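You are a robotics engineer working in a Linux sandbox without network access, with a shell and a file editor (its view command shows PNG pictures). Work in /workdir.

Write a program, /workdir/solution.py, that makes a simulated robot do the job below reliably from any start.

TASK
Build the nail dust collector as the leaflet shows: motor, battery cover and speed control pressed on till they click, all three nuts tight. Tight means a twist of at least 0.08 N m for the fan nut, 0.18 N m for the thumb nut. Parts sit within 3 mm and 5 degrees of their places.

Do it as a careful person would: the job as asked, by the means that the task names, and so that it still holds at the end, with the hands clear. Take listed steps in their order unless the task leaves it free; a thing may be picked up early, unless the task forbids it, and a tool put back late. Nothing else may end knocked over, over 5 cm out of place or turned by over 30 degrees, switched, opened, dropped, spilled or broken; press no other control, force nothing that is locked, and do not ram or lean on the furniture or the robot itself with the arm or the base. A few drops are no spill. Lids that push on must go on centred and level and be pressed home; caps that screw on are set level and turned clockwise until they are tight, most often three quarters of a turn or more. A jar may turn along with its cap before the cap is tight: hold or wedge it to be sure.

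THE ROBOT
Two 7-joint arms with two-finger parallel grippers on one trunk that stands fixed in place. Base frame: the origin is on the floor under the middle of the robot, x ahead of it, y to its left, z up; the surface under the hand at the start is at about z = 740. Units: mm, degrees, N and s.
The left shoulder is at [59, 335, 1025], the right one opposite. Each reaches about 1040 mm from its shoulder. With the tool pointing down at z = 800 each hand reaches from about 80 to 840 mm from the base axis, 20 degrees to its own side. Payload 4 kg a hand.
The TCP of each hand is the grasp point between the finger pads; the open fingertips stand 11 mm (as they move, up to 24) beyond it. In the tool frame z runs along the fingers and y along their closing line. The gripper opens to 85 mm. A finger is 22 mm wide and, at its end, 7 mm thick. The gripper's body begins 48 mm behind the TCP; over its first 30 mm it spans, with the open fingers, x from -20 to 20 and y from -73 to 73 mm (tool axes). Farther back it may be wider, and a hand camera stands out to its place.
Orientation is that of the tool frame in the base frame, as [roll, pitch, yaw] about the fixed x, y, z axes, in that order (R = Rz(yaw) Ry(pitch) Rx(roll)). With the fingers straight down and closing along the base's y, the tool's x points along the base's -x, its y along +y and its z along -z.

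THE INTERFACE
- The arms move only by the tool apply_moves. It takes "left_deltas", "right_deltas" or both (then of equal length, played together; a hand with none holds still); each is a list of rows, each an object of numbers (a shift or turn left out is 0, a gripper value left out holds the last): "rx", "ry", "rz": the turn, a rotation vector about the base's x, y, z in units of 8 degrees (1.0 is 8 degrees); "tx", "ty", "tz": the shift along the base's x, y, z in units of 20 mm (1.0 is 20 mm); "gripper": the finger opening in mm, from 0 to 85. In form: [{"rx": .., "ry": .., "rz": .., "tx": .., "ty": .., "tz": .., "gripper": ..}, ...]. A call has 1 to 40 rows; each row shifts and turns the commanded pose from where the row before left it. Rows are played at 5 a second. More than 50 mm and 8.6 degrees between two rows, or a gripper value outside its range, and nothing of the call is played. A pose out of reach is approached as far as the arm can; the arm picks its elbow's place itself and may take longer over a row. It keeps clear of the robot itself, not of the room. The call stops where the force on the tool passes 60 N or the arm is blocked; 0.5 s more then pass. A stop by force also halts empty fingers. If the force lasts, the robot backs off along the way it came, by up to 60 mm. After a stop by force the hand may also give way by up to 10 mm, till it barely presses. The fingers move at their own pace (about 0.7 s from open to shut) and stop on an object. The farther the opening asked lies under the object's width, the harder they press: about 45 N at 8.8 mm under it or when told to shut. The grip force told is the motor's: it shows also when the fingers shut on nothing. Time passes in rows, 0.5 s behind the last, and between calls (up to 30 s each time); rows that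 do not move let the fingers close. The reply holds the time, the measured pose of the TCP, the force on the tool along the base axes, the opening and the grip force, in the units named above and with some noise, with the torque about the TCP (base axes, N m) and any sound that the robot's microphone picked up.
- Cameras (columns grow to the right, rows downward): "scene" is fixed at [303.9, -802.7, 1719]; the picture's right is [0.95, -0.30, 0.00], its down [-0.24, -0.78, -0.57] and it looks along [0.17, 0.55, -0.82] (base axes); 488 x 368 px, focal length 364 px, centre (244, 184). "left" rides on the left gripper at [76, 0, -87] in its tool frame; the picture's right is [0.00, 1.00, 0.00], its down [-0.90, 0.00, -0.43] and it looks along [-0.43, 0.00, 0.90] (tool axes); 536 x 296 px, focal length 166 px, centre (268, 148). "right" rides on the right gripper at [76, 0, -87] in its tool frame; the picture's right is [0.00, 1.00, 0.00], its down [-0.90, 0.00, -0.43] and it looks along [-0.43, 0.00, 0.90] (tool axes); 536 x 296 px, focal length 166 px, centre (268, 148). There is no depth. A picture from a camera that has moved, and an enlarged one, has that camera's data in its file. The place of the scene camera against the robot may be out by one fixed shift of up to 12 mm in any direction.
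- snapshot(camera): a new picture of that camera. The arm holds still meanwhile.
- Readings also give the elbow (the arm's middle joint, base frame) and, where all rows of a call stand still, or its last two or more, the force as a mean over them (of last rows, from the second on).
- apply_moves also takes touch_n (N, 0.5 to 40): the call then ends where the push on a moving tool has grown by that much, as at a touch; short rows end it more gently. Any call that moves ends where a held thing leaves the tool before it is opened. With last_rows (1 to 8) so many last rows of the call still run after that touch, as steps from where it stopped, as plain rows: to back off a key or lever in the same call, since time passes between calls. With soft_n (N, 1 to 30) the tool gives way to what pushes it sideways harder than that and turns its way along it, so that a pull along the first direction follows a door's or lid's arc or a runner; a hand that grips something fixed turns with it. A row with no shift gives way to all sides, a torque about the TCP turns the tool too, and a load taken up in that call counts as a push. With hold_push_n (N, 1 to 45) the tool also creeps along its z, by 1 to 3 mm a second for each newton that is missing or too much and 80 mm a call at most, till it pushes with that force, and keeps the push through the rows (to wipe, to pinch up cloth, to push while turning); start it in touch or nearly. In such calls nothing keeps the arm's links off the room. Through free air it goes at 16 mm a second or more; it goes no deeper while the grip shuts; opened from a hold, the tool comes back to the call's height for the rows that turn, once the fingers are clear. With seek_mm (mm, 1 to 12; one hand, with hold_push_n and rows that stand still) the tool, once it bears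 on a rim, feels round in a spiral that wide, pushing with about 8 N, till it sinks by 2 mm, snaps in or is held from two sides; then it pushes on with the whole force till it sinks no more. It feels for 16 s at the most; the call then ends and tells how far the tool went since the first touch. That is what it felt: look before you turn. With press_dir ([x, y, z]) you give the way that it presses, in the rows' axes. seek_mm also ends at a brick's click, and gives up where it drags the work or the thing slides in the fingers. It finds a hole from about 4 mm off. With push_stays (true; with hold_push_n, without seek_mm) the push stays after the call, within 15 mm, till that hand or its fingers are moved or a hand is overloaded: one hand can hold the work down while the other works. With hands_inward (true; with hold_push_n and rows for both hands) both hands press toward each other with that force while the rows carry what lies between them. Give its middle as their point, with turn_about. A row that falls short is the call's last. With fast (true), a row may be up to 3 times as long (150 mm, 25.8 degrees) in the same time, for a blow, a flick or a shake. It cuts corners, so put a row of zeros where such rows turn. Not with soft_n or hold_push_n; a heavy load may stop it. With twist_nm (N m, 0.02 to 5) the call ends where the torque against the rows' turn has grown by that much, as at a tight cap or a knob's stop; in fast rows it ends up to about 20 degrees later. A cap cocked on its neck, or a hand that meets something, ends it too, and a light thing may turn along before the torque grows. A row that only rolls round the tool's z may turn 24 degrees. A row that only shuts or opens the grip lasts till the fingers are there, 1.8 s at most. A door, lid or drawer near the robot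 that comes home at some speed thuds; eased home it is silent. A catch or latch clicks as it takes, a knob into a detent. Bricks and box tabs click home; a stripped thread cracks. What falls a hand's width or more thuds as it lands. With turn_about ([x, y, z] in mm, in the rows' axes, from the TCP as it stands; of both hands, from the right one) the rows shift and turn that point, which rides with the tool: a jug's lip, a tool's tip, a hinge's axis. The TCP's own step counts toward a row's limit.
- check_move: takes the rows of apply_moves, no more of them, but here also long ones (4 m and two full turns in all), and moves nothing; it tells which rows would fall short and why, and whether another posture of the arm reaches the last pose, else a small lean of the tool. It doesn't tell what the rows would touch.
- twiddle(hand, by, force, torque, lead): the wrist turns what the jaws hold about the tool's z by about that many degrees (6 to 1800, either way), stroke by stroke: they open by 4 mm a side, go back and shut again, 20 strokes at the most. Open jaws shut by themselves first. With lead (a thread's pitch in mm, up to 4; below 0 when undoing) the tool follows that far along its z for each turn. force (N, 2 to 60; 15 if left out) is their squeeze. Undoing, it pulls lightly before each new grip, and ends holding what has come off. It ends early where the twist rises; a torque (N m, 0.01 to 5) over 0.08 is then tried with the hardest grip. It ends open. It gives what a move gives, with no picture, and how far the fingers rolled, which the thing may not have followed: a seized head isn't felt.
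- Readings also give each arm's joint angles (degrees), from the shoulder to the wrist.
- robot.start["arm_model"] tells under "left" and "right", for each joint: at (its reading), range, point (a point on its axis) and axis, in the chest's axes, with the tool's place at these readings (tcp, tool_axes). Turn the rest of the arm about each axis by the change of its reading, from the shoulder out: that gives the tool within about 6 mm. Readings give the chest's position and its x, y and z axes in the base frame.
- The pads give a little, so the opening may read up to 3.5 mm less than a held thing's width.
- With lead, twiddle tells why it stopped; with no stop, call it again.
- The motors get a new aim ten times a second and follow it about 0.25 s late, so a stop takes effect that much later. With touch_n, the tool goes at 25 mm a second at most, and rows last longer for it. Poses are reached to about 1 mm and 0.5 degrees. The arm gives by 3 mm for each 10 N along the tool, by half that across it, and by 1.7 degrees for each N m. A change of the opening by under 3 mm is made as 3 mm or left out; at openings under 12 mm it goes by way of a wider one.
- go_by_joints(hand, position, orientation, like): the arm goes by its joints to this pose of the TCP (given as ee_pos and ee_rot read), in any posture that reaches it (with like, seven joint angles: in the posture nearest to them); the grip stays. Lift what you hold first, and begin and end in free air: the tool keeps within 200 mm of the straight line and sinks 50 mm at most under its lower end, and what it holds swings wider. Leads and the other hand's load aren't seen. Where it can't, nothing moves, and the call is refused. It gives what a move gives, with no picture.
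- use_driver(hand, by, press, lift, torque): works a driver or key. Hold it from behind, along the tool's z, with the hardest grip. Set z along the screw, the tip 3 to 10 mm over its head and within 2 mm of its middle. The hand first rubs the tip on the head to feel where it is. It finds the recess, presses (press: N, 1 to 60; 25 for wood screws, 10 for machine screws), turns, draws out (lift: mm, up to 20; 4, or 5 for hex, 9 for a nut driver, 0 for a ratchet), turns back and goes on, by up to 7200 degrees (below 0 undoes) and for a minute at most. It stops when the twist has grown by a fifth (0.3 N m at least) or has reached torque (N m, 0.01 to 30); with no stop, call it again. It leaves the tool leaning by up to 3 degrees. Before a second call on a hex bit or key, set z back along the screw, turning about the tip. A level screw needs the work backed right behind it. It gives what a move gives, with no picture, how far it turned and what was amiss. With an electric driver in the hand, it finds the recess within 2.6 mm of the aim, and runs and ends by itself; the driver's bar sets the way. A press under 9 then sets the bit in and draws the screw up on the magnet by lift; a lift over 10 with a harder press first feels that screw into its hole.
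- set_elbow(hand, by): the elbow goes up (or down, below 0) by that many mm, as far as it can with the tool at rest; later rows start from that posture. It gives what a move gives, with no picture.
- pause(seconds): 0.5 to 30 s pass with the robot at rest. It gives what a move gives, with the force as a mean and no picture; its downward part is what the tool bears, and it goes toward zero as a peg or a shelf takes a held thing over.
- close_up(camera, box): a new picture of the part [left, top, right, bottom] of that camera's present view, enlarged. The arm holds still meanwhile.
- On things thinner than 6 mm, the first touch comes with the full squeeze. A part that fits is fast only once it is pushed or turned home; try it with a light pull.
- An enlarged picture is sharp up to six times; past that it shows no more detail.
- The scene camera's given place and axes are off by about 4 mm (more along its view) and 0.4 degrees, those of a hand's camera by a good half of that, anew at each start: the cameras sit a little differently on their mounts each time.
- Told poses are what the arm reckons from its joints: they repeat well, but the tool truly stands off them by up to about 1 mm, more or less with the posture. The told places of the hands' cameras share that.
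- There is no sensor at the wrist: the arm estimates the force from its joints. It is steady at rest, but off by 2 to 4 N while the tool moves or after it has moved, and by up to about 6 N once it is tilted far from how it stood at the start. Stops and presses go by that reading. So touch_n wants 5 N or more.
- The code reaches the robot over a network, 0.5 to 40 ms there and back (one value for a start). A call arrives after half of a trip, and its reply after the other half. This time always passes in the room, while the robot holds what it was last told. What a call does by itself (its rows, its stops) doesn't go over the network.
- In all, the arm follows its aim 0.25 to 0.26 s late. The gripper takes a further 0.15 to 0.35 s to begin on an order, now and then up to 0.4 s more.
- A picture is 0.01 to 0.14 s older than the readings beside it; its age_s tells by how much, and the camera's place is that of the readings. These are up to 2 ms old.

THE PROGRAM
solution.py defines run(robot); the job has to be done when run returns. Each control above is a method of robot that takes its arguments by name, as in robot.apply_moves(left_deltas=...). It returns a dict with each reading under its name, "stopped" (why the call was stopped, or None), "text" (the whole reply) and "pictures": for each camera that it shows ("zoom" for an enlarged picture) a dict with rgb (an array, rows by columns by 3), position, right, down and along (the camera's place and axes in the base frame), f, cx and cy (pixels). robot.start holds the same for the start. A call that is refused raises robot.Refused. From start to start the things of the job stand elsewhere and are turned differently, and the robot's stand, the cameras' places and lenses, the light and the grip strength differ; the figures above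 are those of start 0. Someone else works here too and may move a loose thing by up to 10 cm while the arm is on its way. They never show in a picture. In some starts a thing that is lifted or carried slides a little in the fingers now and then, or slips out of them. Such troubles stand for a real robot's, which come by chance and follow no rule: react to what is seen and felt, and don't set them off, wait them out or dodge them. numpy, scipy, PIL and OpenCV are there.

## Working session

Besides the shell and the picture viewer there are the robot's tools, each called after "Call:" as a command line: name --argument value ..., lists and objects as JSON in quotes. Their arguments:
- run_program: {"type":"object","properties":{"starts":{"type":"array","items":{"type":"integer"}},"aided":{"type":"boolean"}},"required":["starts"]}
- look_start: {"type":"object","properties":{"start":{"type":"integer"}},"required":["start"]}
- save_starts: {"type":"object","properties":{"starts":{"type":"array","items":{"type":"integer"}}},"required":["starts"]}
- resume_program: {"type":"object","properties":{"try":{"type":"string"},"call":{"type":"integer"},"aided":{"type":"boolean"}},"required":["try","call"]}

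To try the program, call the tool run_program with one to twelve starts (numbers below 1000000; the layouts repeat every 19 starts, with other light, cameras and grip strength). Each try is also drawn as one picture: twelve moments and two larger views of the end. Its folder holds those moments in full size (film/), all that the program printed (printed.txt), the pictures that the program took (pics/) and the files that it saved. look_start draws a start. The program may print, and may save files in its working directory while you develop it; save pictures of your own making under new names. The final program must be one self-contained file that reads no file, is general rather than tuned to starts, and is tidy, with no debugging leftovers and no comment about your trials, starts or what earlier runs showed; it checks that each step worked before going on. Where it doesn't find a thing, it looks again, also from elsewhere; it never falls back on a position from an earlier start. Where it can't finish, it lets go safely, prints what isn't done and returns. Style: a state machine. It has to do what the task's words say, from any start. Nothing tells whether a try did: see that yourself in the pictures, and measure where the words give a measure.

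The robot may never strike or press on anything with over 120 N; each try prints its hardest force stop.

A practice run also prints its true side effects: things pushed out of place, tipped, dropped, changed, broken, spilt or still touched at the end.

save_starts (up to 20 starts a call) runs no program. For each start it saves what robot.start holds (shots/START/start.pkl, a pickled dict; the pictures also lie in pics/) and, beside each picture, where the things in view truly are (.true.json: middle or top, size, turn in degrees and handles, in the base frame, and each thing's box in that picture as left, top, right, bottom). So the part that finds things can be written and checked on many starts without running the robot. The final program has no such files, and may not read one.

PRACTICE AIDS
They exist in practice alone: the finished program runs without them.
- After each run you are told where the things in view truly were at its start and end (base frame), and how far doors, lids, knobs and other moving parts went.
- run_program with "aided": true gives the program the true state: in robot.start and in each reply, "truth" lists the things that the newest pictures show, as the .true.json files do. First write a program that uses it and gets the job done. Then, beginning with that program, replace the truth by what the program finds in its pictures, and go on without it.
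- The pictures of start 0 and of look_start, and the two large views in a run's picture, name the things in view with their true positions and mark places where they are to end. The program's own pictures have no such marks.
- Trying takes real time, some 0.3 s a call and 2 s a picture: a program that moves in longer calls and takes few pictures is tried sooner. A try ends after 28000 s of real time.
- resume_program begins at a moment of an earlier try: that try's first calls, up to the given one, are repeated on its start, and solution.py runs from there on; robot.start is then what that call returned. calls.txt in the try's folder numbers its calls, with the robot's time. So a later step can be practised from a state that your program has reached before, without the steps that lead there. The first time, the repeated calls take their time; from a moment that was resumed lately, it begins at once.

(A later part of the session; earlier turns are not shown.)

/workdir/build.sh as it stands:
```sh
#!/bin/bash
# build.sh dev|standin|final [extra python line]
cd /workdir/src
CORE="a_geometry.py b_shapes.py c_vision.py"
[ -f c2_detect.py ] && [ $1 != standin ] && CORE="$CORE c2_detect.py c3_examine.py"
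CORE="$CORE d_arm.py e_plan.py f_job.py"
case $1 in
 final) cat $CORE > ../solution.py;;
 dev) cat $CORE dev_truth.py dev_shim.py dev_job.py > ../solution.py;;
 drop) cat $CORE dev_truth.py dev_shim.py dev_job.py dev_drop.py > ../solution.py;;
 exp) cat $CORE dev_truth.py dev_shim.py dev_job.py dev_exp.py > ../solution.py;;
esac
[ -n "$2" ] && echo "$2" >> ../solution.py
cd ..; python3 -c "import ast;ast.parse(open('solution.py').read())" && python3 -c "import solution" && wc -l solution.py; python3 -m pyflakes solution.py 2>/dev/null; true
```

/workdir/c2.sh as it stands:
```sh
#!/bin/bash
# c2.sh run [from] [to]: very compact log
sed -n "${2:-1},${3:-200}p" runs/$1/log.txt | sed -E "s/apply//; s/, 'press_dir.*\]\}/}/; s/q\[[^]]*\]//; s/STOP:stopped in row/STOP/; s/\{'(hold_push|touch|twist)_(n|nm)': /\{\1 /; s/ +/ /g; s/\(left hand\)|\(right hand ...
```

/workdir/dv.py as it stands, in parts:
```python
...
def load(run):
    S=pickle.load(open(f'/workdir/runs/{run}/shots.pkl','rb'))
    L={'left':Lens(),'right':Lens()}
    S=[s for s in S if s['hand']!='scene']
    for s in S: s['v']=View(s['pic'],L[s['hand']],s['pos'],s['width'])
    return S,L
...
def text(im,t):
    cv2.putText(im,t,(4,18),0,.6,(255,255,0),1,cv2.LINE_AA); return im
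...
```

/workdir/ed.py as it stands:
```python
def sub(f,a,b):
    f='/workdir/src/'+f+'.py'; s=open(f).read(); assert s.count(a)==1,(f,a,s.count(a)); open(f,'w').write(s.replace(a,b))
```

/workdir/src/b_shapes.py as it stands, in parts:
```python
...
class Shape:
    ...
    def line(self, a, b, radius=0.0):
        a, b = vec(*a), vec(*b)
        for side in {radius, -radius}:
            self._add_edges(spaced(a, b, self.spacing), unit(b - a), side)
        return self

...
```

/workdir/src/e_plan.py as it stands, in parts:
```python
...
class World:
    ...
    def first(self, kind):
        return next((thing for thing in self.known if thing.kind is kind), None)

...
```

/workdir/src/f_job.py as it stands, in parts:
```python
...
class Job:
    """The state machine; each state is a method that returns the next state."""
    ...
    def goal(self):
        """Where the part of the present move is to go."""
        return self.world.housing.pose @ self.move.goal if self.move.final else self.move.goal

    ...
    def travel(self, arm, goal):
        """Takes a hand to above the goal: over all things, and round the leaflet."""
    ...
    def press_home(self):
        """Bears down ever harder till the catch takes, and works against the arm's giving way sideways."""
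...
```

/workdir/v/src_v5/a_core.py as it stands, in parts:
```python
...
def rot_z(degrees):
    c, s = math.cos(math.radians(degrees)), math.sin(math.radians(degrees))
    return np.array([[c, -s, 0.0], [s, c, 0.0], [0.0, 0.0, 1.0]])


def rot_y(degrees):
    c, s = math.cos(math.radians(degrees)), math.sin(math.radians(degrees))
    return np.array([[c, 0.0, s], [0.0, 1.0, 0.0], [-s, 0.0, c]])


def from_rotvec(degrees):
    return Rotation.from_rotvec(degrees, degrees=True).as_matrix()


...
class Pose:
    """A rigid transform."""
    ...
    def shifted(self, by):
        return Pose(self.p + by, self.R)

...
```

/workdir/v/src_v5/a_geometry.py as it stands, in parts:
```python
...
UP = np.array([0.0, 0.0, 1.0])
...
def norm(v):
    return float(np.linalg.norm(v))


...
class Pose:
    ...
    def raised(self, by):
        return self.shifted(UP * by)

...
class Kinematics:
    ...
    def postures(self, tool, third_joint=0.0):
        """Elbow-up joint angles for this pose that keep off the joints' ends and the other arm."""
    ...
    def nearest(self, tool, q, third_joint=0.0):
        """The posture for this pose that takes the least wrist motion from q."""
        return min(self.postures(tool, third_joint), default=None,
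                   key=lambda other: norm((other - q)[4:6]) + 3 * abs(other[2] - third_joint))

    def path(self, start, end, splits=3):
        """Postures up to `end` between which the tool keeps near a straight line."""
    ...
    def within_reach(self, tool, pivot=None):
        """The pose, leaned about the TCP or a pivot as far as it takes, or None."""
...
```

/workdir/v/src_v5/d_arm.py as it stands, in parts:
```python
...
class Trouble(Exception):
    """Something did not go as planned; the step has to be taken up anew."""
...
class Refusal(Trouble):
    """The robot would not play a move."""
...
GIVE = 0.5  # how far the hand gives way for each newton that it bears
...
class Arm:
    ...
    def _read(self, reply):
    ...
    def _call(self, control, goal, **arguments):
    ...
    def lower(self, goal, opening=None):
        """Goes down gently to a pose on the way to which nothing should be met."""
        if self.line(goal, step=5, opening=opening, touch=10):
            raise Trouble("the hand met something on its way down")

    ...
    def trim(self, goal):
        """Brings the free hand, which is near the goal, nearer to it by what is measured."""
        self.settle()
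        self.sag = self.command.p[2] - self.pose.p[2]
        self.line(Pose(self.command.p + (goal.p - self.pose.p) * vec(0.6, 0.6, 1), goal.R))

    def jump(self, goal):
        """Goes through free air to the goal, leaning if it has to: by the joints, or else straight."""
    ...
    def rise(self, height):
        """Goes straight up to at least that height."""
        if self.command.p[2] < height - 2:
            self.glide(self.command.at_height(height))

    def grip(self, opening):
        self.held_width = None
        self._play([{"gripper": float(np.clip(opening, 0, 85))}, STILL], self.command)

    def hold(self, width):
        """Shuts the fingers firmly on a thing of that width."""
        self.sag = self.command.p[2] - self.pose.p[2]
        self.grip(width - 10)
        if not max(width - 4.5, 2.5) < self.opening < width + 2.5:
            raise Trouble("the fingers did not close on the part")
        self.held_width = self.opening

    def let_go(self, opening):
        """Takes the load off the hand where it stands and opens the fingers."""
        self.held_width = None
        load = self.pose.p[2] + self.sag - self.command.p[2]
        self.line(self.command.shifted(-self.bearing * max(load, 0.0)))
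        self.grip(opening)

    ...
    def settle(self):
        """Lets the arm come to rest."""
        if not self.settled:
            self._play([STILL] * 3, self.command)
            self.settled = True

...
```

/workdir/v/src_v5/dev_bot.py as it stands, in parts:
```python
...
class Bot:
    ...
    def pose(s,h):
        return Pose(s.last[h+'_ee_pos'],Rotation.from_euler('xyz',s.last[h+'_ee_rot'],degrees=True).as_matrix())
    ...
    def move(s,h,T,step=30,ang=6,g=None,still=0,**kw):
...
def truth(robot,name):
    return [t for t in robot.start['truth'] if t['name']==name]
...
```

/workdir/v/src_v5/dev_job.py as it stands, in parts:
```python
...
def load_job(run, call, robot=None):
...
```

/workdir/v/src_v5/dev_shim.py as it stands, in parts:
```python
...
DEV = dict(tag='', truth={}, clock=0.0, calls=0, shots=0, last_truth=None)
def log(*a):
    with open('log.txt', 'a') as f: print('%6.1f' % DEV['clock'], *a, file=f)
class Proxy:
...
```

```bash
cd /workdir && cat > /tmp/e.py <<'EOF'
from ed import sub
sub('a_geometry', '''    def nearest(self, tool, q, third_joint=0.0):
        """The posture for this pose that takes the least wrist motion from q."""
        return min(self.postures(tool, third_joint), default=None,
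                   key=lambda other: norm((other - q)[4:6]) + 3 * abs(other[2] - third_joint))
''', '''    def nearest(self, tool, q, third_joint=0.0):
        """The postures for this pose, the one that takes the least wrist motion from q first."""
        return sorted(self.postures(tool, third_joint),
                      key=lambda other: norm((other - q)[4:6]) + 3 * abs(other[2] - third_joint))
''')
sub('a_geometry', '''            middle = self.nearest(pose, halfway, halfway[2]) if pose else None
            if middle is not None:
                return''', '''            for middle in self.nearest(pose, halfway, halfway[2]) if pose else ():
                return''')
sub('d_arm', '''class Refusal(Trouble):
    """The robot would not play a move."""
''', '''class Refusal(Trouble):
    """The robot would not play a move."""


class FellShort(Trouble):
    """The arm could not follow a move to its end."""
''')
sub('d_arm', '''            raise Trouble("a pose was out of reach")

    def _play''', '''            raise FellShort("a pose was out of reach")

    def _play''')
sub('d_arm', '''        *between, last = self.kinematics.path(self.joints, self.kinematics.nearest(goal, self.joints))
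        try:
            for tool, q in [(self.kinematics.tool(q), q) for q in between] + [(goal, last)]:
                angles = Rotation.from_matrix(tool.R).as_euler("xyz", True)
                self._call(self.robot.go_by_joints, tool, hand=self.name, position=tool.p.tolist(),
                           orientation=angles.tolist(), like=q.tolist())
        except Refusal:
            self.line(goal, step=25)

    def glide(self, goal):
        """Goes straight through free air to the goal, leaning if it has to."""
        self.line(self.kinematics.within_reach(goal) or goal, step=25)
''', '''        for posture in self.kinematics.nearest(goal, self.joints):
            *between, last = self.kinematics.path(self.joints, posture)
            with contextlib.suppress(Refusal):
                for tool, q in [(self.kinematics.tool(q), q) for q in between] + [(goal, last)]:
                    angles = Rotation.from_matrix(tool.R).as_euler("xyz", True)
                    self._call(self.robot.go_by_joints, tool, hand=self.name, position=tool.p.tolist(),
                               orientation=angles.tolist(), like=q.tolist())
                return
        self.line(goal, step=25)

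    def glide(self, goal):
        """Goes straight through free air to the goal, leaning if it has to; at a joint's end, by the joints."""
        try:
            self.line(self.kinematics.within_reach(goal) or goal, step=25)
        except FellShort:
            self.jump(goal.raised(50))
''')
EOF
python3 /tmp/e.py; sed -n 1,25p src/a_geometry.py; cat > exp.py <<'EOF'
arm._read(r.pause(seconds=0.5)); arm.command = arm.pose
log('STATE', arm.pose.p, arm.pose.yaw, 180 - arm.pose.tilt, arm.joints)
try: arm.rise(899)
except Trouble as e: log('TROUBLE', e, arm.text[:600])
truth('end')
EOF
```

```text
"""Builds the nail dust collector with two arms and their hand cameras.

Every thing on the table has a small solid model. The models are fitted to the
edges in the hand cameras' pictures, which tells where a part lies, how it sits
in the fingers and where the housing stands. A state machine takes the parts in
the leaflet's order through finding, grasping, placing, fastening and checking.
Units are mm, degrees, N and N m, in the robot's base frame.
"""

import enum
import functools
import itertools
import math
from dataclasses import dataclass

import cv2
import numpy as np
from scipy.spatial import ConvexHull
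from scipy.spatial.transform import Rotation

HANDS = ("left", "right")
UP = np.array([0.0, 0.0, 1.0])
TABLE = 740.0
```

```bash
cd /workdir && sed -i 's/^import enum$/import contextlib\nimport enum/' src/a_geometry.py && ./build.sh exp "DEV.update(resume=('037_start48', 61), joints=True)"
```

```text
2421 solution.py
```

Call:
resume_program --try "036_start48" --call 72 --aided true

```text
start 48: the program ran to its end; ended at 166 s after 3 calls; force stops 0; side effects: dc motor is still touched; picture: runs/039_start48/film.png
truly, at the start (base frame, mm): fan wheel middle [359.0, 191.0, 748.0], turned -157.0 degrees; battery middle [679.0, -313.0, 772.0], turned 179.0 degrees; battery middle [443.0, -527.0, 772.0], turned -154.0 degrees; battery middle [684.0, -189.0, 772.0], turned -107.0 degrees; pleated filter middle [476.0, -351.0, 752.0], turned -98.0 degrees; pleated filter middle [392.0, -452.0, 752.0], turned 96.0 degrees; top grille middle [578.0, 126.0, 748.0], turned -54.0 degrees; wrist pad middle [552.0, -549.0, 755.0], turned -99.0 degrees; fan motor middle [336.0, -28.0, 758.0], turned -132.0 degrees; fan nut middle [352.0, -122.0, 746.0], turned -51.0 degrees; battery cover middle [641.0, -555.0, 756.0], turned -170.0 degrees; speed control middle [325.0, -184.0, 748.0], turned -155.0 degrees; thumb nut middle [411.0, 16.0, 746.0], turned -145.0 degrees; thumb nut middle [322.0, -306.0, 746.0], turned 111.0 degrees; collector housing middle [515.0, -151.0, 788.0], turned -90.0 degrees; battery rack middle [605.0, -360.0, 751.0], turned -90.0 degrees
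truly, at the end (base frame, mm): fan wheel middle [359.0, 191.0, 748.0], turned -157.0 degrees; battery middle [679.0, -313.0, 772.0], turned 179.0 degrees; battery middle [443.0, -527.0, 772.0], turned -154.0 degrees; battery middle [684.0, -189.0, 772.0], turned -107.0 degrees; pleated filter middle [476.0, -351.0, 752.0], turned -98.0 degrees; pleated filter middle [392.0, -452.0, 752.0], turned 96.0 degrees; top grille middle [578.0, 126.0, 748.0], turned -54.0 degrees; wrist pad middle [552.0, -549.0, 755.0], turned -99.0 degrees; fan motor middle [360.0, -45.0, 897.0], turned -173.0 degrees; fan nut middle [352.0, -122.0, 746.0], turned -51.0 degrees; battery cover middle [641.0, -555.0, 756.0], turned -170.0 degrees; thumb nut middle [411.0, 16.0, 746.0], turned -145.0 degrees; thumb nut middle [322.0, -306.0, 746.0], turned 111.0 degrees; collector housing middle [515.0, -151.0, 788.0], turned -90.0 degrees; battery rack middle [605.0, -360.0, 751.0], turned -90.0 degrees
```

```bash
cd /workdir && cut -c1-420 runs/039_start48/log.txt | sed -E "s/ +/ /g" | head -20
```

```text
 165.6 #62 r pause {'seconds': 0.5} -> [350.8 -46.7 896.8] yaw 11.8 ln 59.8 F [ 0.1 2. -1.4] Mz -0.41 w 35.5/39 q[ 46 51 -54 145 102 98 -172] 
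 165.6 STATE [350.8 -46.7 896.8] 11.799999999999999 59.80411384327792 [ 46.2 51. -53.7 144.9 102. 97.8 -171.8]
 166.5 #63 r apply 2r d(0.0 0.0 2.2 rz0) -> [350.6 -47.4 898.9] yaw 17.6 ln 53.1 F [-1.5 1.6 -2.2] Mz -0.22 w 35.5/40 q[ 38 46 -60 140 97 90 -156] 
 166.5 TRUTH end True [('fan motor', [360.0, -45.0, 897.0], [871.0, 923.0], 10), ('fan nut', [352.0, -122.0, 746.0], [740.0, 751.0], 0)] []
```

```bash
cd /workdir && cat > exp.py <<'EOF'
arm._read(r.pause(seconds=0.5)); arm.command = arm.pose
m = job.move
try: job.travel(arm, m.goal @ m.grasp)
except Trouble as e: log('TROUBLE', e, arm.text[:600])
EOF
./build.sh exp "DEV.update(resume=('037_start48', 61), joints=True)"
```

```text
2421 solution.py
```

Call:
resume_program --try "036_start48" --call 72

```text
start 48: the program ran to its end; ended at 183 s after 6 calls; force stops 0; side effects: dc motor is still touched; picture: runs/040_start48/film.png
truly, at the start (base frame, mm): fan wheel middle [359.0, 191.0, 748.0], turned -157.0 degrees; battery middle [679.0, -313.0, 772.0], turned 179.0 degrees; battery middle [443.0, -527.0, 772.0], turned -154.0 degrees; battery middle [684.0, -189.0, 772.0], turned -107.0 degrees; pleated filter middle [476.0, -351.0, 752.0], turned -98.0 degrees; pleated filter middle [392.0, -452.0, 752.0], turned 96.0 degrees; top grille middle [578.0, 126.0, 748.0], turned -54.0 degrees; wrist pad middle [552.0, -549.0, 755.0], turned -99.0 degrees; fan motor middle [336.0, -28.0, 758.0], turned -132.0 degrees; fan nut middle [352.0, -122.0, 746.0], turned -51.0 degrees; battery cover middle [641.0, -555.0, 756.0], turned -170.0 degrees; speed control middle [325.0, -184.0, 748.0], turned -155.0 degrees; thumb nut middle [411.0, 16.0, 746.0], turned -145.0 degrees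; thumb nut middle [322.0, -306.0, 746.0], turned 111.0 degrees; collector housing middle [515.0, -151.0, 788.0], turned -90.0 degrees; battery rack middle [605.0, -360.0, 751.0], turned -90.0 degrees
truly, at the end (base frame, mm): fan wheel middle [359.0, 191.0, 748.0], turned -157.0 degrees; battery middle [679.0, -313.0, 772.0], turned 179.0 degrees; battery middle [443.0, -527.0, 772.0], turned -154.0 degrees; battery middle [684.0, -189.0, 772.0], turned -107.0 degrees; pleated filter middle [476.0, -351.0, 752.0], turned -98.0 degrees; pleated filter middle [392.0, -452.0, 752.0], turned 96.0 degrees; top grille middle [578.0, 126.0, 748.0], turned -54.0 degrees; wrist pad middle [552.0, -549.0, 755.0], turned -99.0 degrees; fan motor middle [428.0, 99.0, 897.0], turned -123.0 degrees; fan nut middle [352.0, -122.0, 746.0], turned -51.0 degrees; battery cover middle [641.0, -555.0, 756.0], turned -170.0 degrees; speed control middle [325.0, -184.0, 748.0], turned -155.0 degrees; thumb nut middle [411.0, 16.0, 746.0], turned -145.0 degrees; thumb nut middle [322.0, -306.0, 746.0], turned 111.0 degrees; collector housing middle [515.0, -151.0, 788.0], turned -90.0 degrees
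```

```bash
cd /workdir && cut -c1-300 runs/040_start48/log.txt | sed -E "s/ +/ /g" | head -20
```

```text
 165.6 #62 r pause {'seconds': 0.5} -> [350.8 -46.7 896.8] yaw 11.8 ln 59.8 F [ 0.1 2. -1.4] Mz -0.41 w 35.5/39 q[ 46 51 -54 145 102 98 -172] 
 174.1 #63 r go_by -> [387.2 25.4 892.7] yaw 38.9 ln 11.0 F [-1.3 -1.9 -0.4] Mz -0.16 w 35.5/40 q[ 35 42 -28 80 22 73 -27] 
 176.1 #64 r go_by -> [396.3 41.5 893.5] yaw 47.4 ln 6.5 F [ 0.2 -0.2 0.3] Mz -0.12 w 35.5/39 q[ 33 32 -21 95 12 48 -10] 
 178.2 #65 r go_by -> [405.6 57.6 894.6] yaw 50.9 ln 24.2 F [0.7 0.9 0.4] Mz -0.09 w 35.5/39 q[ 35 26 -14 111 6 20 0] 
 180.6 #66 r go_by -> [414.2 73.4 895.8] yaw 55.8 ln 42.0 F [-0.5 -0.9 -2. ] Mz -0.30 w 35.5/39 q[ 41 26 -6 126 8 -14 1] 
 183.2 #67 r go_by -> [423.4 90.1 896.7] yaw 60.0 ln 59.9 F [ 0.8 -0.6 -0.6] Mz -0.02 w 35.5/40 q[ 38 37 -2 135 22 -52 -3] 
```

```bash
cd /workdir && python3 - <<'EOF'
L=[l.split() for l in open('runs/036_start52/calls.txt')]
run=0
for i,l in enumerate(L):
    if l[-1]=='apply_moves': run+=1
    else:
        if run>25: print('run',run,'from',L[i-run][:2],'to',l[:2])
        run=0
a=[float(l[1]) for l in L]
EOF
grep -n "" runs/036_start52/calls.txt | sed -n 330,400p | awk '{printf "%s:%.1f%s ", $1, $2-p, substr($4,1,1); p=$2}'; ls runs/036_start52/film
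```

```text
run 352 from ['501', '1008.4'] to ['853', '1577.4']
run 112 from ['869', '1603.7'] to ['981', '1798.5']
run 33 from ['1164', '2050.1'] to ['1197', '2089.7']
run 75 from ['1363', '2359.3'] to ['1438', '2501.3']
run 75 from ['1474', '2559.1'] to ['1549', '2696.1']
330:330:656.7c 331:331:0.1c 332:332:0.0c 333:333:0.1c 334:334:3.0a 335:335:7.4g 336:336:1.1a 337:337:0.1c 338:338:6.4g 339:339:1.2a 340:340:0.0c 341:341:6.4g 342:342:1.1a 343:343:0.1c 344:344:9.7g 345:345:1.1a 346:346:0.0c 347:347:5.1a 348:348:1.1a 349:349:0.1c 350:350:1.4a 351:351:1.3a 352:352:1.6a 353:353:1.1a 354:354:0.0c 355:355:1.0a 356:356:1.6a 357:357:2.6g 358:358:2.9a 359:359:1.1a 360:360:0.1c 361:361:3.4a 362:362:1.1a 363:363:0.1c 364:364:1.0a 365:365:0.8a 366:366:2.4a 367:367:2.3a 368:368:1.2a 369:369:6.7g 370:370:1.1a 371:371:0.1c 372:372:1.3a 373:373:3.1a 374:374:1.2a 375:375:0.0c 376:376:3.6a 377:377:0.7a 378:378:1.4a 379:379:1.7a 380:380:1.8a 381:381:1.1a 382:382:6.7g 383:383:1.2a 384:384:0.0c 385:385:6.4g 386:386:1.2a 387:387:0.0c 388:388:6.5g 389:389:1.2a 390:390:0.0c 391:391:9.8g 392:392:4.0g 393:393:7.9g 394:394:1.1a 395:395:0.1c 396:396:4.9a 397:397:1.2a 398:398:0.0c 399:399:1.4a 400:400:1.4a 00_0s.png
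01_69s.png
02_156s.png
03_257s.png
04_413s.png
05_636s.png
06_987s.png
07_1221s.png
08_1503s.png
09_1855s.png
10_2282s.png
11_2754s.png
```

```bash
cd /workdir && grep -n "" runs/036_start52/calls.txt | sed -n 486,560p | awk '{printf "%s%.1f%s ", substr($1,1,4), $2-p, substr($4,1,1); p=$2}'; cat src/dev_shim.py | head -50
```

```text
486:986.8a 487:1.1a 488:0.1c 489:1.0a 490:0.7a 491:1.9a 492:0.8a 493:5.3a 494:0.9a 495:1.4a 496:1.1a 497:0.0c 498:3.7a 499:1.1a 500:0.1c 501:2.4a 502:1.2a 503:0.7a 504:1.5a 505:1.2a 506:1.8a 507:2.0a 508:1.9a 509:1.9a 510:2.0a 511:1.9a 512:0.8a 513:1.7a 514:1.2a 515:0.7a 516:1.6a 517:0.8a 518:5.3a 519:0.8a 520:1.1a 521:5.5a 522:1.2a 523:0.7a 524:1.4a 525:1.1a 526:1.8a 527:1.9a 528:2.0a 529:1.9a 530:1.9a 531:2.0a 532:1.9a 533:2.0a 534:1.9a 535:0.7a 536:1.4a 537:1.1a 538:0.8a 539:1.5a 540:1.1a 541:1.7a 542:2.0a 543:1.9a 544:1.9a 545:2.5a 546:1.9a 547:2.0a 548:1.9a 549:1.9a 550:0.8a 551:1.3a 552:1.2a 553:0.7a 554:1.5a 555:1.3a 556:1.6a 557:2.0a 558:1.9a 559:1.9a 560:2.0a 

# ---- dev shim ----
import pickle, time as _time
np.set_printoptions(precision=1, suppress=True, linewidth=200)
DEV = dict(tag='', truth={}, clock=0.0, calls=0, shots=0, last_truth=None)
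def log(*a):
    with open('log.txt', 'a') as f: print('%6.1f' % DEV['clock'], *a, file=f)
class Proxy:
    def __init__(s, robot):
        s._r = robot; s.start = robot.start; s.Refused = robot.Refused
    def __getattr__(s, name):
        fn = getattr(s._r, name)
        def call(**kw):
            DEV['calls'] += 1
            try: o = fn(**kw)
            except s._r.Refused as e:
                log('   #%d' % DEV['calls'], name, 'REFUSED', str(e)[:300]); raise
            if 'truth' in o and name in ('close_up', 'snapshot'): DEV['last_truth'] = o['truth']; DEV.setdefault('recent', []).extend(o['truth'])
            if 'clock' in o: DEV['clock'] = o['clock']
            if name in ('close_up', 'snapshot'): return o
            h = kw.get('hand') or ('left' if 'left_deltas' in kw else 'right')
            rows = kw.get(h + '_deltas')
            d = ''
            if rows:
                t = [sum(r.get(k, 0) for r in rows) * u for k, u in (('tx', 20), ('ty', 20), ('tz', 20), ('rz', 8))]
                d = '%dr d(%.1f %.1f %.1f rz%.0f)' % (len(rows), *t) + (' g%.0f' % rows[0]['gripper'] if 'gripper' in rows[0] else '')
            opt = {k: v for k, v in kw.items() if 'deltas' not in k and k not in ('hand', 'position', 'orientation', 'like')}
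            heard = [l for l in o['text'].splitlines() if l.startswith('heard')]
            R = Rotation.from_euler('xyz', o[h + '_ee_rot'], True).as_matrix()
            log('   #%d' % DEV['calls'], h[0], name[:5], d, opt or '', '->', np.array(o[h + '_ee_pos']), 'yaw %.1f ln %.1f' % (heading(R[:, 0]), 180 - Pose(R=R).tilt), 'F', np.array(o[h + '_ft_force']), 'Mz %.2f' % o[h + '_wrist_torque'][2],
                'w %.1f/%.0f' % (o[h + '_width'], o[h + '_finger_force']), ('q' + str(np.round(o[h + '_joint angles']).astype(int))) if name != 'apply_moves' or DEV.get('joints') else '', 'STOP:' + str(o['stopped'])[:70] if o.get('stopped') else '', *heard,
                'REACH' if 'out of reach' in o['text'] else '')
            return o
        return call
_view_init = View.__init__
def _recording_init(self, picture, lens, position, opening):
    _view_init(self, picture, lens, position, opening)
    truth = list({(t['name'], tuple(t['centre'])): t for t in DEV.pop('recent', [])}.values())
    self.truth = truth
    hand = getattr(lens, 'hand', '')
    pic = dict(picture); pic['rgb'] = cv2.imencode('.png', np.asarray(pic['rgb']))[1].tobytes()
    with open('shots.pks', 'ab') as f:
        pickle.dump(dict(hand=hand, tag=DEV['tag'], pic=pic, pos=np.array(position), width=opening, truth=truth, mount=(lens.mount.p, lens.mount.R), call=DEV['calls'], n=DEV['shots'], extra=DEV.get('extra')), f)
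    self.n = DEV['shots']; DEV['shots'] += 1
View.__init__ = _recording_init
_arm_init = Arm.__init__
def _named_init(self, robot, name, ear):
    _arm_init(self, robot, name, ear); self.lens.hand = name
Arm.__init__ = _named_init
```

```bash
cd /workdir && cat > src/dev_exp.py <<'EOF'


def run(robot):
    r = Proxy(robot)
    if 'resume' in DEV:
        job, name = load_job(*DEV['resume'], r); DEV['calls'] = DEV['resume'][1]
    else:
        if 'arm_model' not in r.start: r.start = dict(pickle.load(open('/workdir/shots/%d/start.pkl' % DEV['layout'], 'rb')), **r.start)
        job = Job(r); job.arm = min(job.arms, key=lambda a: a.pose.p[2])
    arm = job.arm
    def truth(tag):
        o = r.snapshot(camera=arm.name)
        log('TRUTH', tag, job.ear.latched, [(t['name'], t['centre'], t['foot_top_z'], t['tilt'], t['yaw']) for t in o['truth'] if t['name'] in DEV.get('names', ('fan motor', 'fan nut', 'collector housing'))], [l for l in o['text'].splitlines() if 'heard' in l])
    try: exec(open('/workdir/exp.py').read(), dict(globals(), **locals()))
    except Exception: log(traceback.format_exc())
EOF
cat > exp.py <<'EOF'
job.ear.latched = False
truth('start')
home = arm.command
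for k in range(2):
    arm.trim(home); arm.hold(25); truth('held')
    arm.line(arm.command.raised(5), step=2); truth('lifted')
    arm.line(arm.command.raised(-12), step=2, touch=6); truth('down')
    job.press_home(); truth('pressed')
    arm.let_go(33); truth('open')
    if job.ear.latched: break
EOF
./build.sh exp "DEV.update(layout=14)"
```

```text
2426 solution.py
```

Call:
resume_program --try "036_start52" --call 552 --aided true

```text
start 52: the program ran to its end; ended at 1095 s after 3 calls; force stops 0; side effects: dc fan is still touched; picture: runs/041_start52/film.png
truly, at the start (base frame, mm): fan wheel middle [542.0, 396.0, 748.0], turned 121.0 degrees; battery middle [405.0, -191.0, 772.0], turned -112.0 degrees; battery middle [440.0, -49.0, 772.0], turned 34.0 degrees; battery middle [645.0, -269.0, 772.0], turned 32.0 degrees; pleated filter middle [502.0, -205.0, 752.0], turned -87.0 degrees; pleated filter middle [530.0, -309.0, 752.0], turned -86.0 degrees; top grille middle [768.0, 337.0, 748.0], turned -129.0 degrees; wrist pad middle [580.0, -444.0, 755.0], turned -50.0 degrees; fan motor middle [416.0, 166.0, 758.0], turned 111.0 degrees; fan nut middle [774.0, -67.0, 746.0], turned 78.0 degrees; battery cover middle [797.0, -344.0, 756.0], turned -69.0 degrees; speed control middle [497.0, 168.0, 748.0], turned 117.0 degrees; thumb nut middle [617.0, 157.0, 746.0], turned -31.0 degrees; thumb nut middle [650.0, -169.0, 746.0], turned -96.0 degrees; collector housing middle [615.0, -1.0, 788.0], turned -90.0 degrees; battery rack middle [705.0, -210.0, 751.0], turned -90.0 degrees
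truly, at the end (base frame, mm): fan wheel middle [639.0, 34.0, 772.0], turned 68.0 degrees; battery middle [405.0, -191.0, 772.0], turned -112.0 degrees; battery middle [440.0, -49.0, 772.0], turned 34.0 degrees; battery middle [645.0, -269.0, 772.0], turned 32.0 degrees; pleated filter middle [502.0, -205.0, 752.0], turned -87.0 degrees; pleated filter middle [530.0, -309.0, 752.0], turned -86.0 degrees; top grille middle [768.0, 337.0, 748.0], turned -129.0 degrees; wrist pad middle [580.0, -444.0, 755.0], turned -50.0 degrees; fan motor middle [640.0, 34.0, 768.0], turned 22.0 degrees; fan nut middle [516.0, 238.0, 746.0], turned -25.0 degrees; battery cover middle [797.0, -344.0, 756.0], turned -69.0 degrees; speed control middle [497.0, 168.0, 748.0], turned 117.0 degrees; thumb nut middle [617.0, 157.0, 746.0], turned -31.0 degrees; thumb nut middle [650.0, -169.0, 746.0], turned -96.0 degrees; collector housing middle [615.0, -1.0, 788.0], turned -90.0 degrees; battery rack middle [705.0, -210.0, 751.0], turned -90.0 degrees
```

```bash
cd /workdir && C=200 ./c2.sh 041_start52 | sed -E "s/yaw [-0-9.]+ //; s/Mz [-0-9.]+ //; s/collector //" | head -50
```

```text
 0 TRUTH start False [('motor', [640, 34.0, 768.0], [746.0, 790], 0, 22.0), ('nut', [516.0, 238.0, 746.0], [740, 751.0], 180, -25.0), ('housing', [615.0, -1.0, 788.0], [740, 837.0], 0, -90)]
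#2 l 1r d(0 0 0 rz0) -> [642.3 34. 804.5] ln 0.2 F [-2. -0.9 -0.4] w 32.9/0 
#3 l 2r d(0 0 0 rz0) g15 -> [642.7 34.2 805.3] ln 0.1 F [-1.3 -0.3 2.5] w 14.8/1 
1095.3 Traceback (most recent call last):
 File "solution.py", line 2424, in run
 try: exec(open('/workdir/exp.py').read(), dict(globals(), **locals()))
 ~~~~^^^^^^^^^^^^^^^^^^^^^^^^^^^^^^^^^^^^^^^^^^^^^^^^^^^^^^^^^^^^^
 File "<string>", line 5, in <module>
 File "solution.py", line 1265, in hold
 raise Trouble("the fingers did not close on the part")
<run_path>.Trouble: the fingers did not close on the part
```

```bash
cd /workdir && cat > exp.py <<'EOF'
hold = Pose((589.9, -65.5, 807.3), arm.command.R)
arm.lower(hold.raised(2))
def st(tag):
    o = r.snapshot(camera=arm.name)
    t = [t for t in o['truth'] if t['name'] == 'fan motor'][0]
    log('ST', tag, job.ear.latched, t['centre'], t['foot_top_z'], t['tilt'], 'ln %.1f F %.1f' % (180 - arm.pose.tilt, arm.force))
    return t['foot_top_z'][0]
def rock(a, az, push):
    arm.trim(hold); arm.hold(25)
    arm.line(arm.command.shifted(arm.bearing * push * GIVE))
    c = arm.command
    turn = from_rotvec(rot_z(az)[:, 0] * a); piv = c.p - UP * 60
    arm.line(Pose(piv + turn @ (c.p - piv), turn @ c.R)); arm.settle(); st(f'tilted {a} {az}')
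    arm.held_width = None; arm.grip(33)
    arm.line(Pose(hold.p, c.R))
    return st('open')
for k, a in enumerate((1.5, 2, 2.5, 3, 3.5, 4, 3, 3, 2.5, 2.5)):
    if job.ear.latched:
        for n in range(4):
            arm.trim(hold); arm.hold(25); c = arm.command
            arm.line(Pose(c.p, rot_y(3.5) @ c.R)); arm.settle(); arm.line(arm.command.raised(3)); arm.line(c.raised(5))
            arm.line(arm.command.raised(-12), step=2, touch=6); arm.let_go(33)
            arm.line(arm.command.raised(20)); arm.grip(8); arm.line(arm.command.raised(-19), step=2.5, touch=6)
            job.press_home(); arm.line(arm.command.raised(6)); arm.grip(33); arm.lower(hold.raised(2))
            if not job.ear.latched: break
        st('made stuck')
    z = rock(a, 137 * k, 6)
    if z > 746.5 and not job.ear.latched:
        arm.trim(hold); arm.hold(25); job.press_home(); arm.let_go(33); st('pressed')
EOF
./build.sh exp "DEV.update(resume=('030_start44', 217))"; sed -i 's/    arm = job.arm$/    arm = job.arm; job.presses = 0; job.came_down_at = 0.0/' src/dev_exp.py; ./build.sh exp "DEV.update(resume=('030_start44', 217))"
```

```text
2426 solution.py
2426 solution.py
```

Call:
resume_program --try "030_start44" --call 217 --aided true

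```text
start 44: the program ran to its end; ended at 483 s after 64 calls; force stops 0; side effects: dc fan is still touched; dc spinner is still touched; picture: runs/042_start44/film.png
truly, at the start (base frame, mm): fan wheel middle [386.0, 280.0, 748.0], turned -136.0 degrees; battery middle [615.0, -491.0, 772.0], turned 0.0 degrees; battery middle [433.0, -164.0, 772.0], turned 102.0 degrees; battery middle [694.0, -124.0, 772.0], turned -7.0 degrees; pleated filter middle [538.0, -293.0, 752.0], turned -86.0 degrees; pleated filter middle [360.0, -333.0, 752.0], turned 176.0 degrees; top grille middle [604.0, 158.0, 748.0], turned -163.0 degrees; wrist pad middle [428.0, -498.0, 755.0], turned 38.0 degrees; fan motor middle [435.0, 108.0, 758.0], turned -139.0 degrees; fan nut middle [360.0, 27.0, 746.0], turned -4.0 degrees; battery cover middle [739.0, -561.0, 756.0], turned -136.0 degrees; speed control middle [367.0, 149.0, 748.0], turned 50.0 degrees; thumb nut middle [391.0, -102.0, 746.0], turned -158.0 degrees; thumb nut middle [433.0, -352.0, 746.0], turned -40.0 degrees; collector housing middle [565.0, -101.0, 788.0], turned -90.0 degrees; battery rack middle [655.0, -310.0, 751.0], turned -90.0 degrees
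truly, at the end (base frame, mm): fan wheel middle [591.0, -65.0, 772.0], turned -164.0 degrees; battery middle [615.0, -491.0, 772.0], turned 0.0 degrees; battery middle [433.0, -164.0, 772.0], turned 102.0 degrees; battery middle [694.0, -124.0, 772.0], turned -7.0 degrees; pleated filter middle [538.0, -293.0, 752.0], turned -86.0 degrees; pleated filter middle [360.0, -333.0, 752.0], turned 176.0 degrees; top grille middle [604.0, 158.0, 748.0], turned -163.0 degrees; wrist pad middle [428.0, -498.0, 755.0], turned 38.0 degrees; fan motor middle [590.0, -65.0, 768.0], turned 3.0 degrees; fan nut middle [590.0, -65.0, 788.0], turned -140.0 degrees; speed control middle [367.0, 149.0, 748.0], turned 50.0 degrees; thumb nut middle [391.0, -102.0, 746.0], turned -158.0 degrees; thumb nut middle [433.0, -352.0, 746.0], turned -40.0 degrees; collector housing middle [565.0, -101.0, 788.0], turned -90.0 degrees; dust collector leaflet middle [861.0, -114.0, 873.0], turned -96.0 degrees
```

```bash
cd /workdir && ./c2.sh 042_start44 1 500 | grep -E " ST |heard|Trace|Error|Trouble" | sed -E "s/yaw [-0-9.]+ //; s/Mz [-0-9.]+ //; s/-> \[[^]]*\]//" | cut -c1-130
```

```text
 416.0 ST tilted 1.5 0 False [590, -66.0, 768.0] [746.0, 791.0] 1 ln 1.1 F 5.3
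 418.6 ST open False [590, -66.0, 768.0] [746.0, 790] 0 ln 0.2 F -0.4
 424.7 ST tilted 2 137 False [590, -65.0, 768.0] [746.0, 791.0] 1 ln 1.9 F 3.1
 427.3 ST open False [590, -66.0, 768.0] [746.0, 790] 0 ln 0.3 F -0.3
 433.9 ST tilted 2.5 274 False [589.0, -65.0, 769.0] [746.0, 792.0] 3 ln 2.8 F 7.1
 436.7 ST open False [590, -65.0, 769.0] [747.0, 791.0] 0 ln 0.2 F -0.9
 457.9 ST pressed False [590, -65.0, 768.0] [746.0, 790] 0 ln 0.2 F -1.6
 464.1 ST tilted 3 411 False [591.0, -66.0, 770] [747.0, 793.0] 2 ln 2.5 F 6.3
 466.7 ST open False [590, -65.0, 769.0] [747.0, 791.0] 0 ln 0.4 F -1.3
 482.7 Traceback (most recent call last):
 raise Trouble("the hand ran into something")
<run_path>.Trouble: the hand ran into something
```

```bash
cd /workdir && ls && wc -l src/* && cat build.sh
```

```text
build.sh
c2.sh
cl.sh
devfit.py
dv.py
ed.py
exp.py
fith.py
last.sh
lg.sh
lib0.py
mkdrops.py
mont.py
pics
runs
sh.py
shd.py
shots
showstarts.py
solution.py
src
start0
t1.py
t_36.py
t_36b.py
t_43.py
t_48.py
t_cal.py
t_cal2.py
t_cal3.py
t_col.py
t_dark.py
t_det.py
t_det2.py
t_det3.py
t_ex.py
t_fk.py
t_h.py
t_lint.py
t_p2.py
t_parts.py
t_plan.py
t_slide.py
t_t2.py
t_t3.py
t_t4.py
t_tune.py
t_v.py
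v
   189 src/a_core.py
   199 src/a_geometry.py
   404 src/b_shapes.py
   176 src/c2_detect.py
   123 src/c3_examine.py
   211 src/c_vision.py
   214 src/d_arm.py
    79 src/dev_bot.py
    26 src/dev_drop.py
    15 src/dev_exp.py
   120 src/dev_job.py
    24 src/dev_put.py
    50 src/dev_shim.py
    23 src/dev_standin.py
     7 src/dev_truth.py
   337 src/e_plan.py
   569 src/f_job.py
  2766 total
#!/bin/bash
# build.sh dev|standin|final [extra python line]
cd /workdir/src
CORE="a_geometry.py b_shapes.py c_vision.py"
[ -f c2_detect.py ] && [ $1 != standin ] && CORE="$CORE c2_detect.py c3_examine.py"
CORE="$CORE d_arm.py e_plan.py f_job.py"
case $1 in
 final) cat $CORE > ../solution.py;;
 dev) cat $CORE dev_truth.py dev_shim.py dev_job.py > ../solution.py;;
 drop) cat $CORE dev_truth.py dev_shim.py dev_job.py dev_drop.py > ../solution.py;;
 exp) cat $CORE dev_truth.py dev_shim.py dev_job.py dev_exp.py > ../solution.py;;
esac
[ -n "$2" ] && echo "$2" >> ../solution.py
cd ..; python3 -c "import ast;ast.parse(open('solution.py').read())" && python3 -c "import solution" && wc -l solution.py; python3 -m pyflakes solution.py 2>/dev/null; true
```

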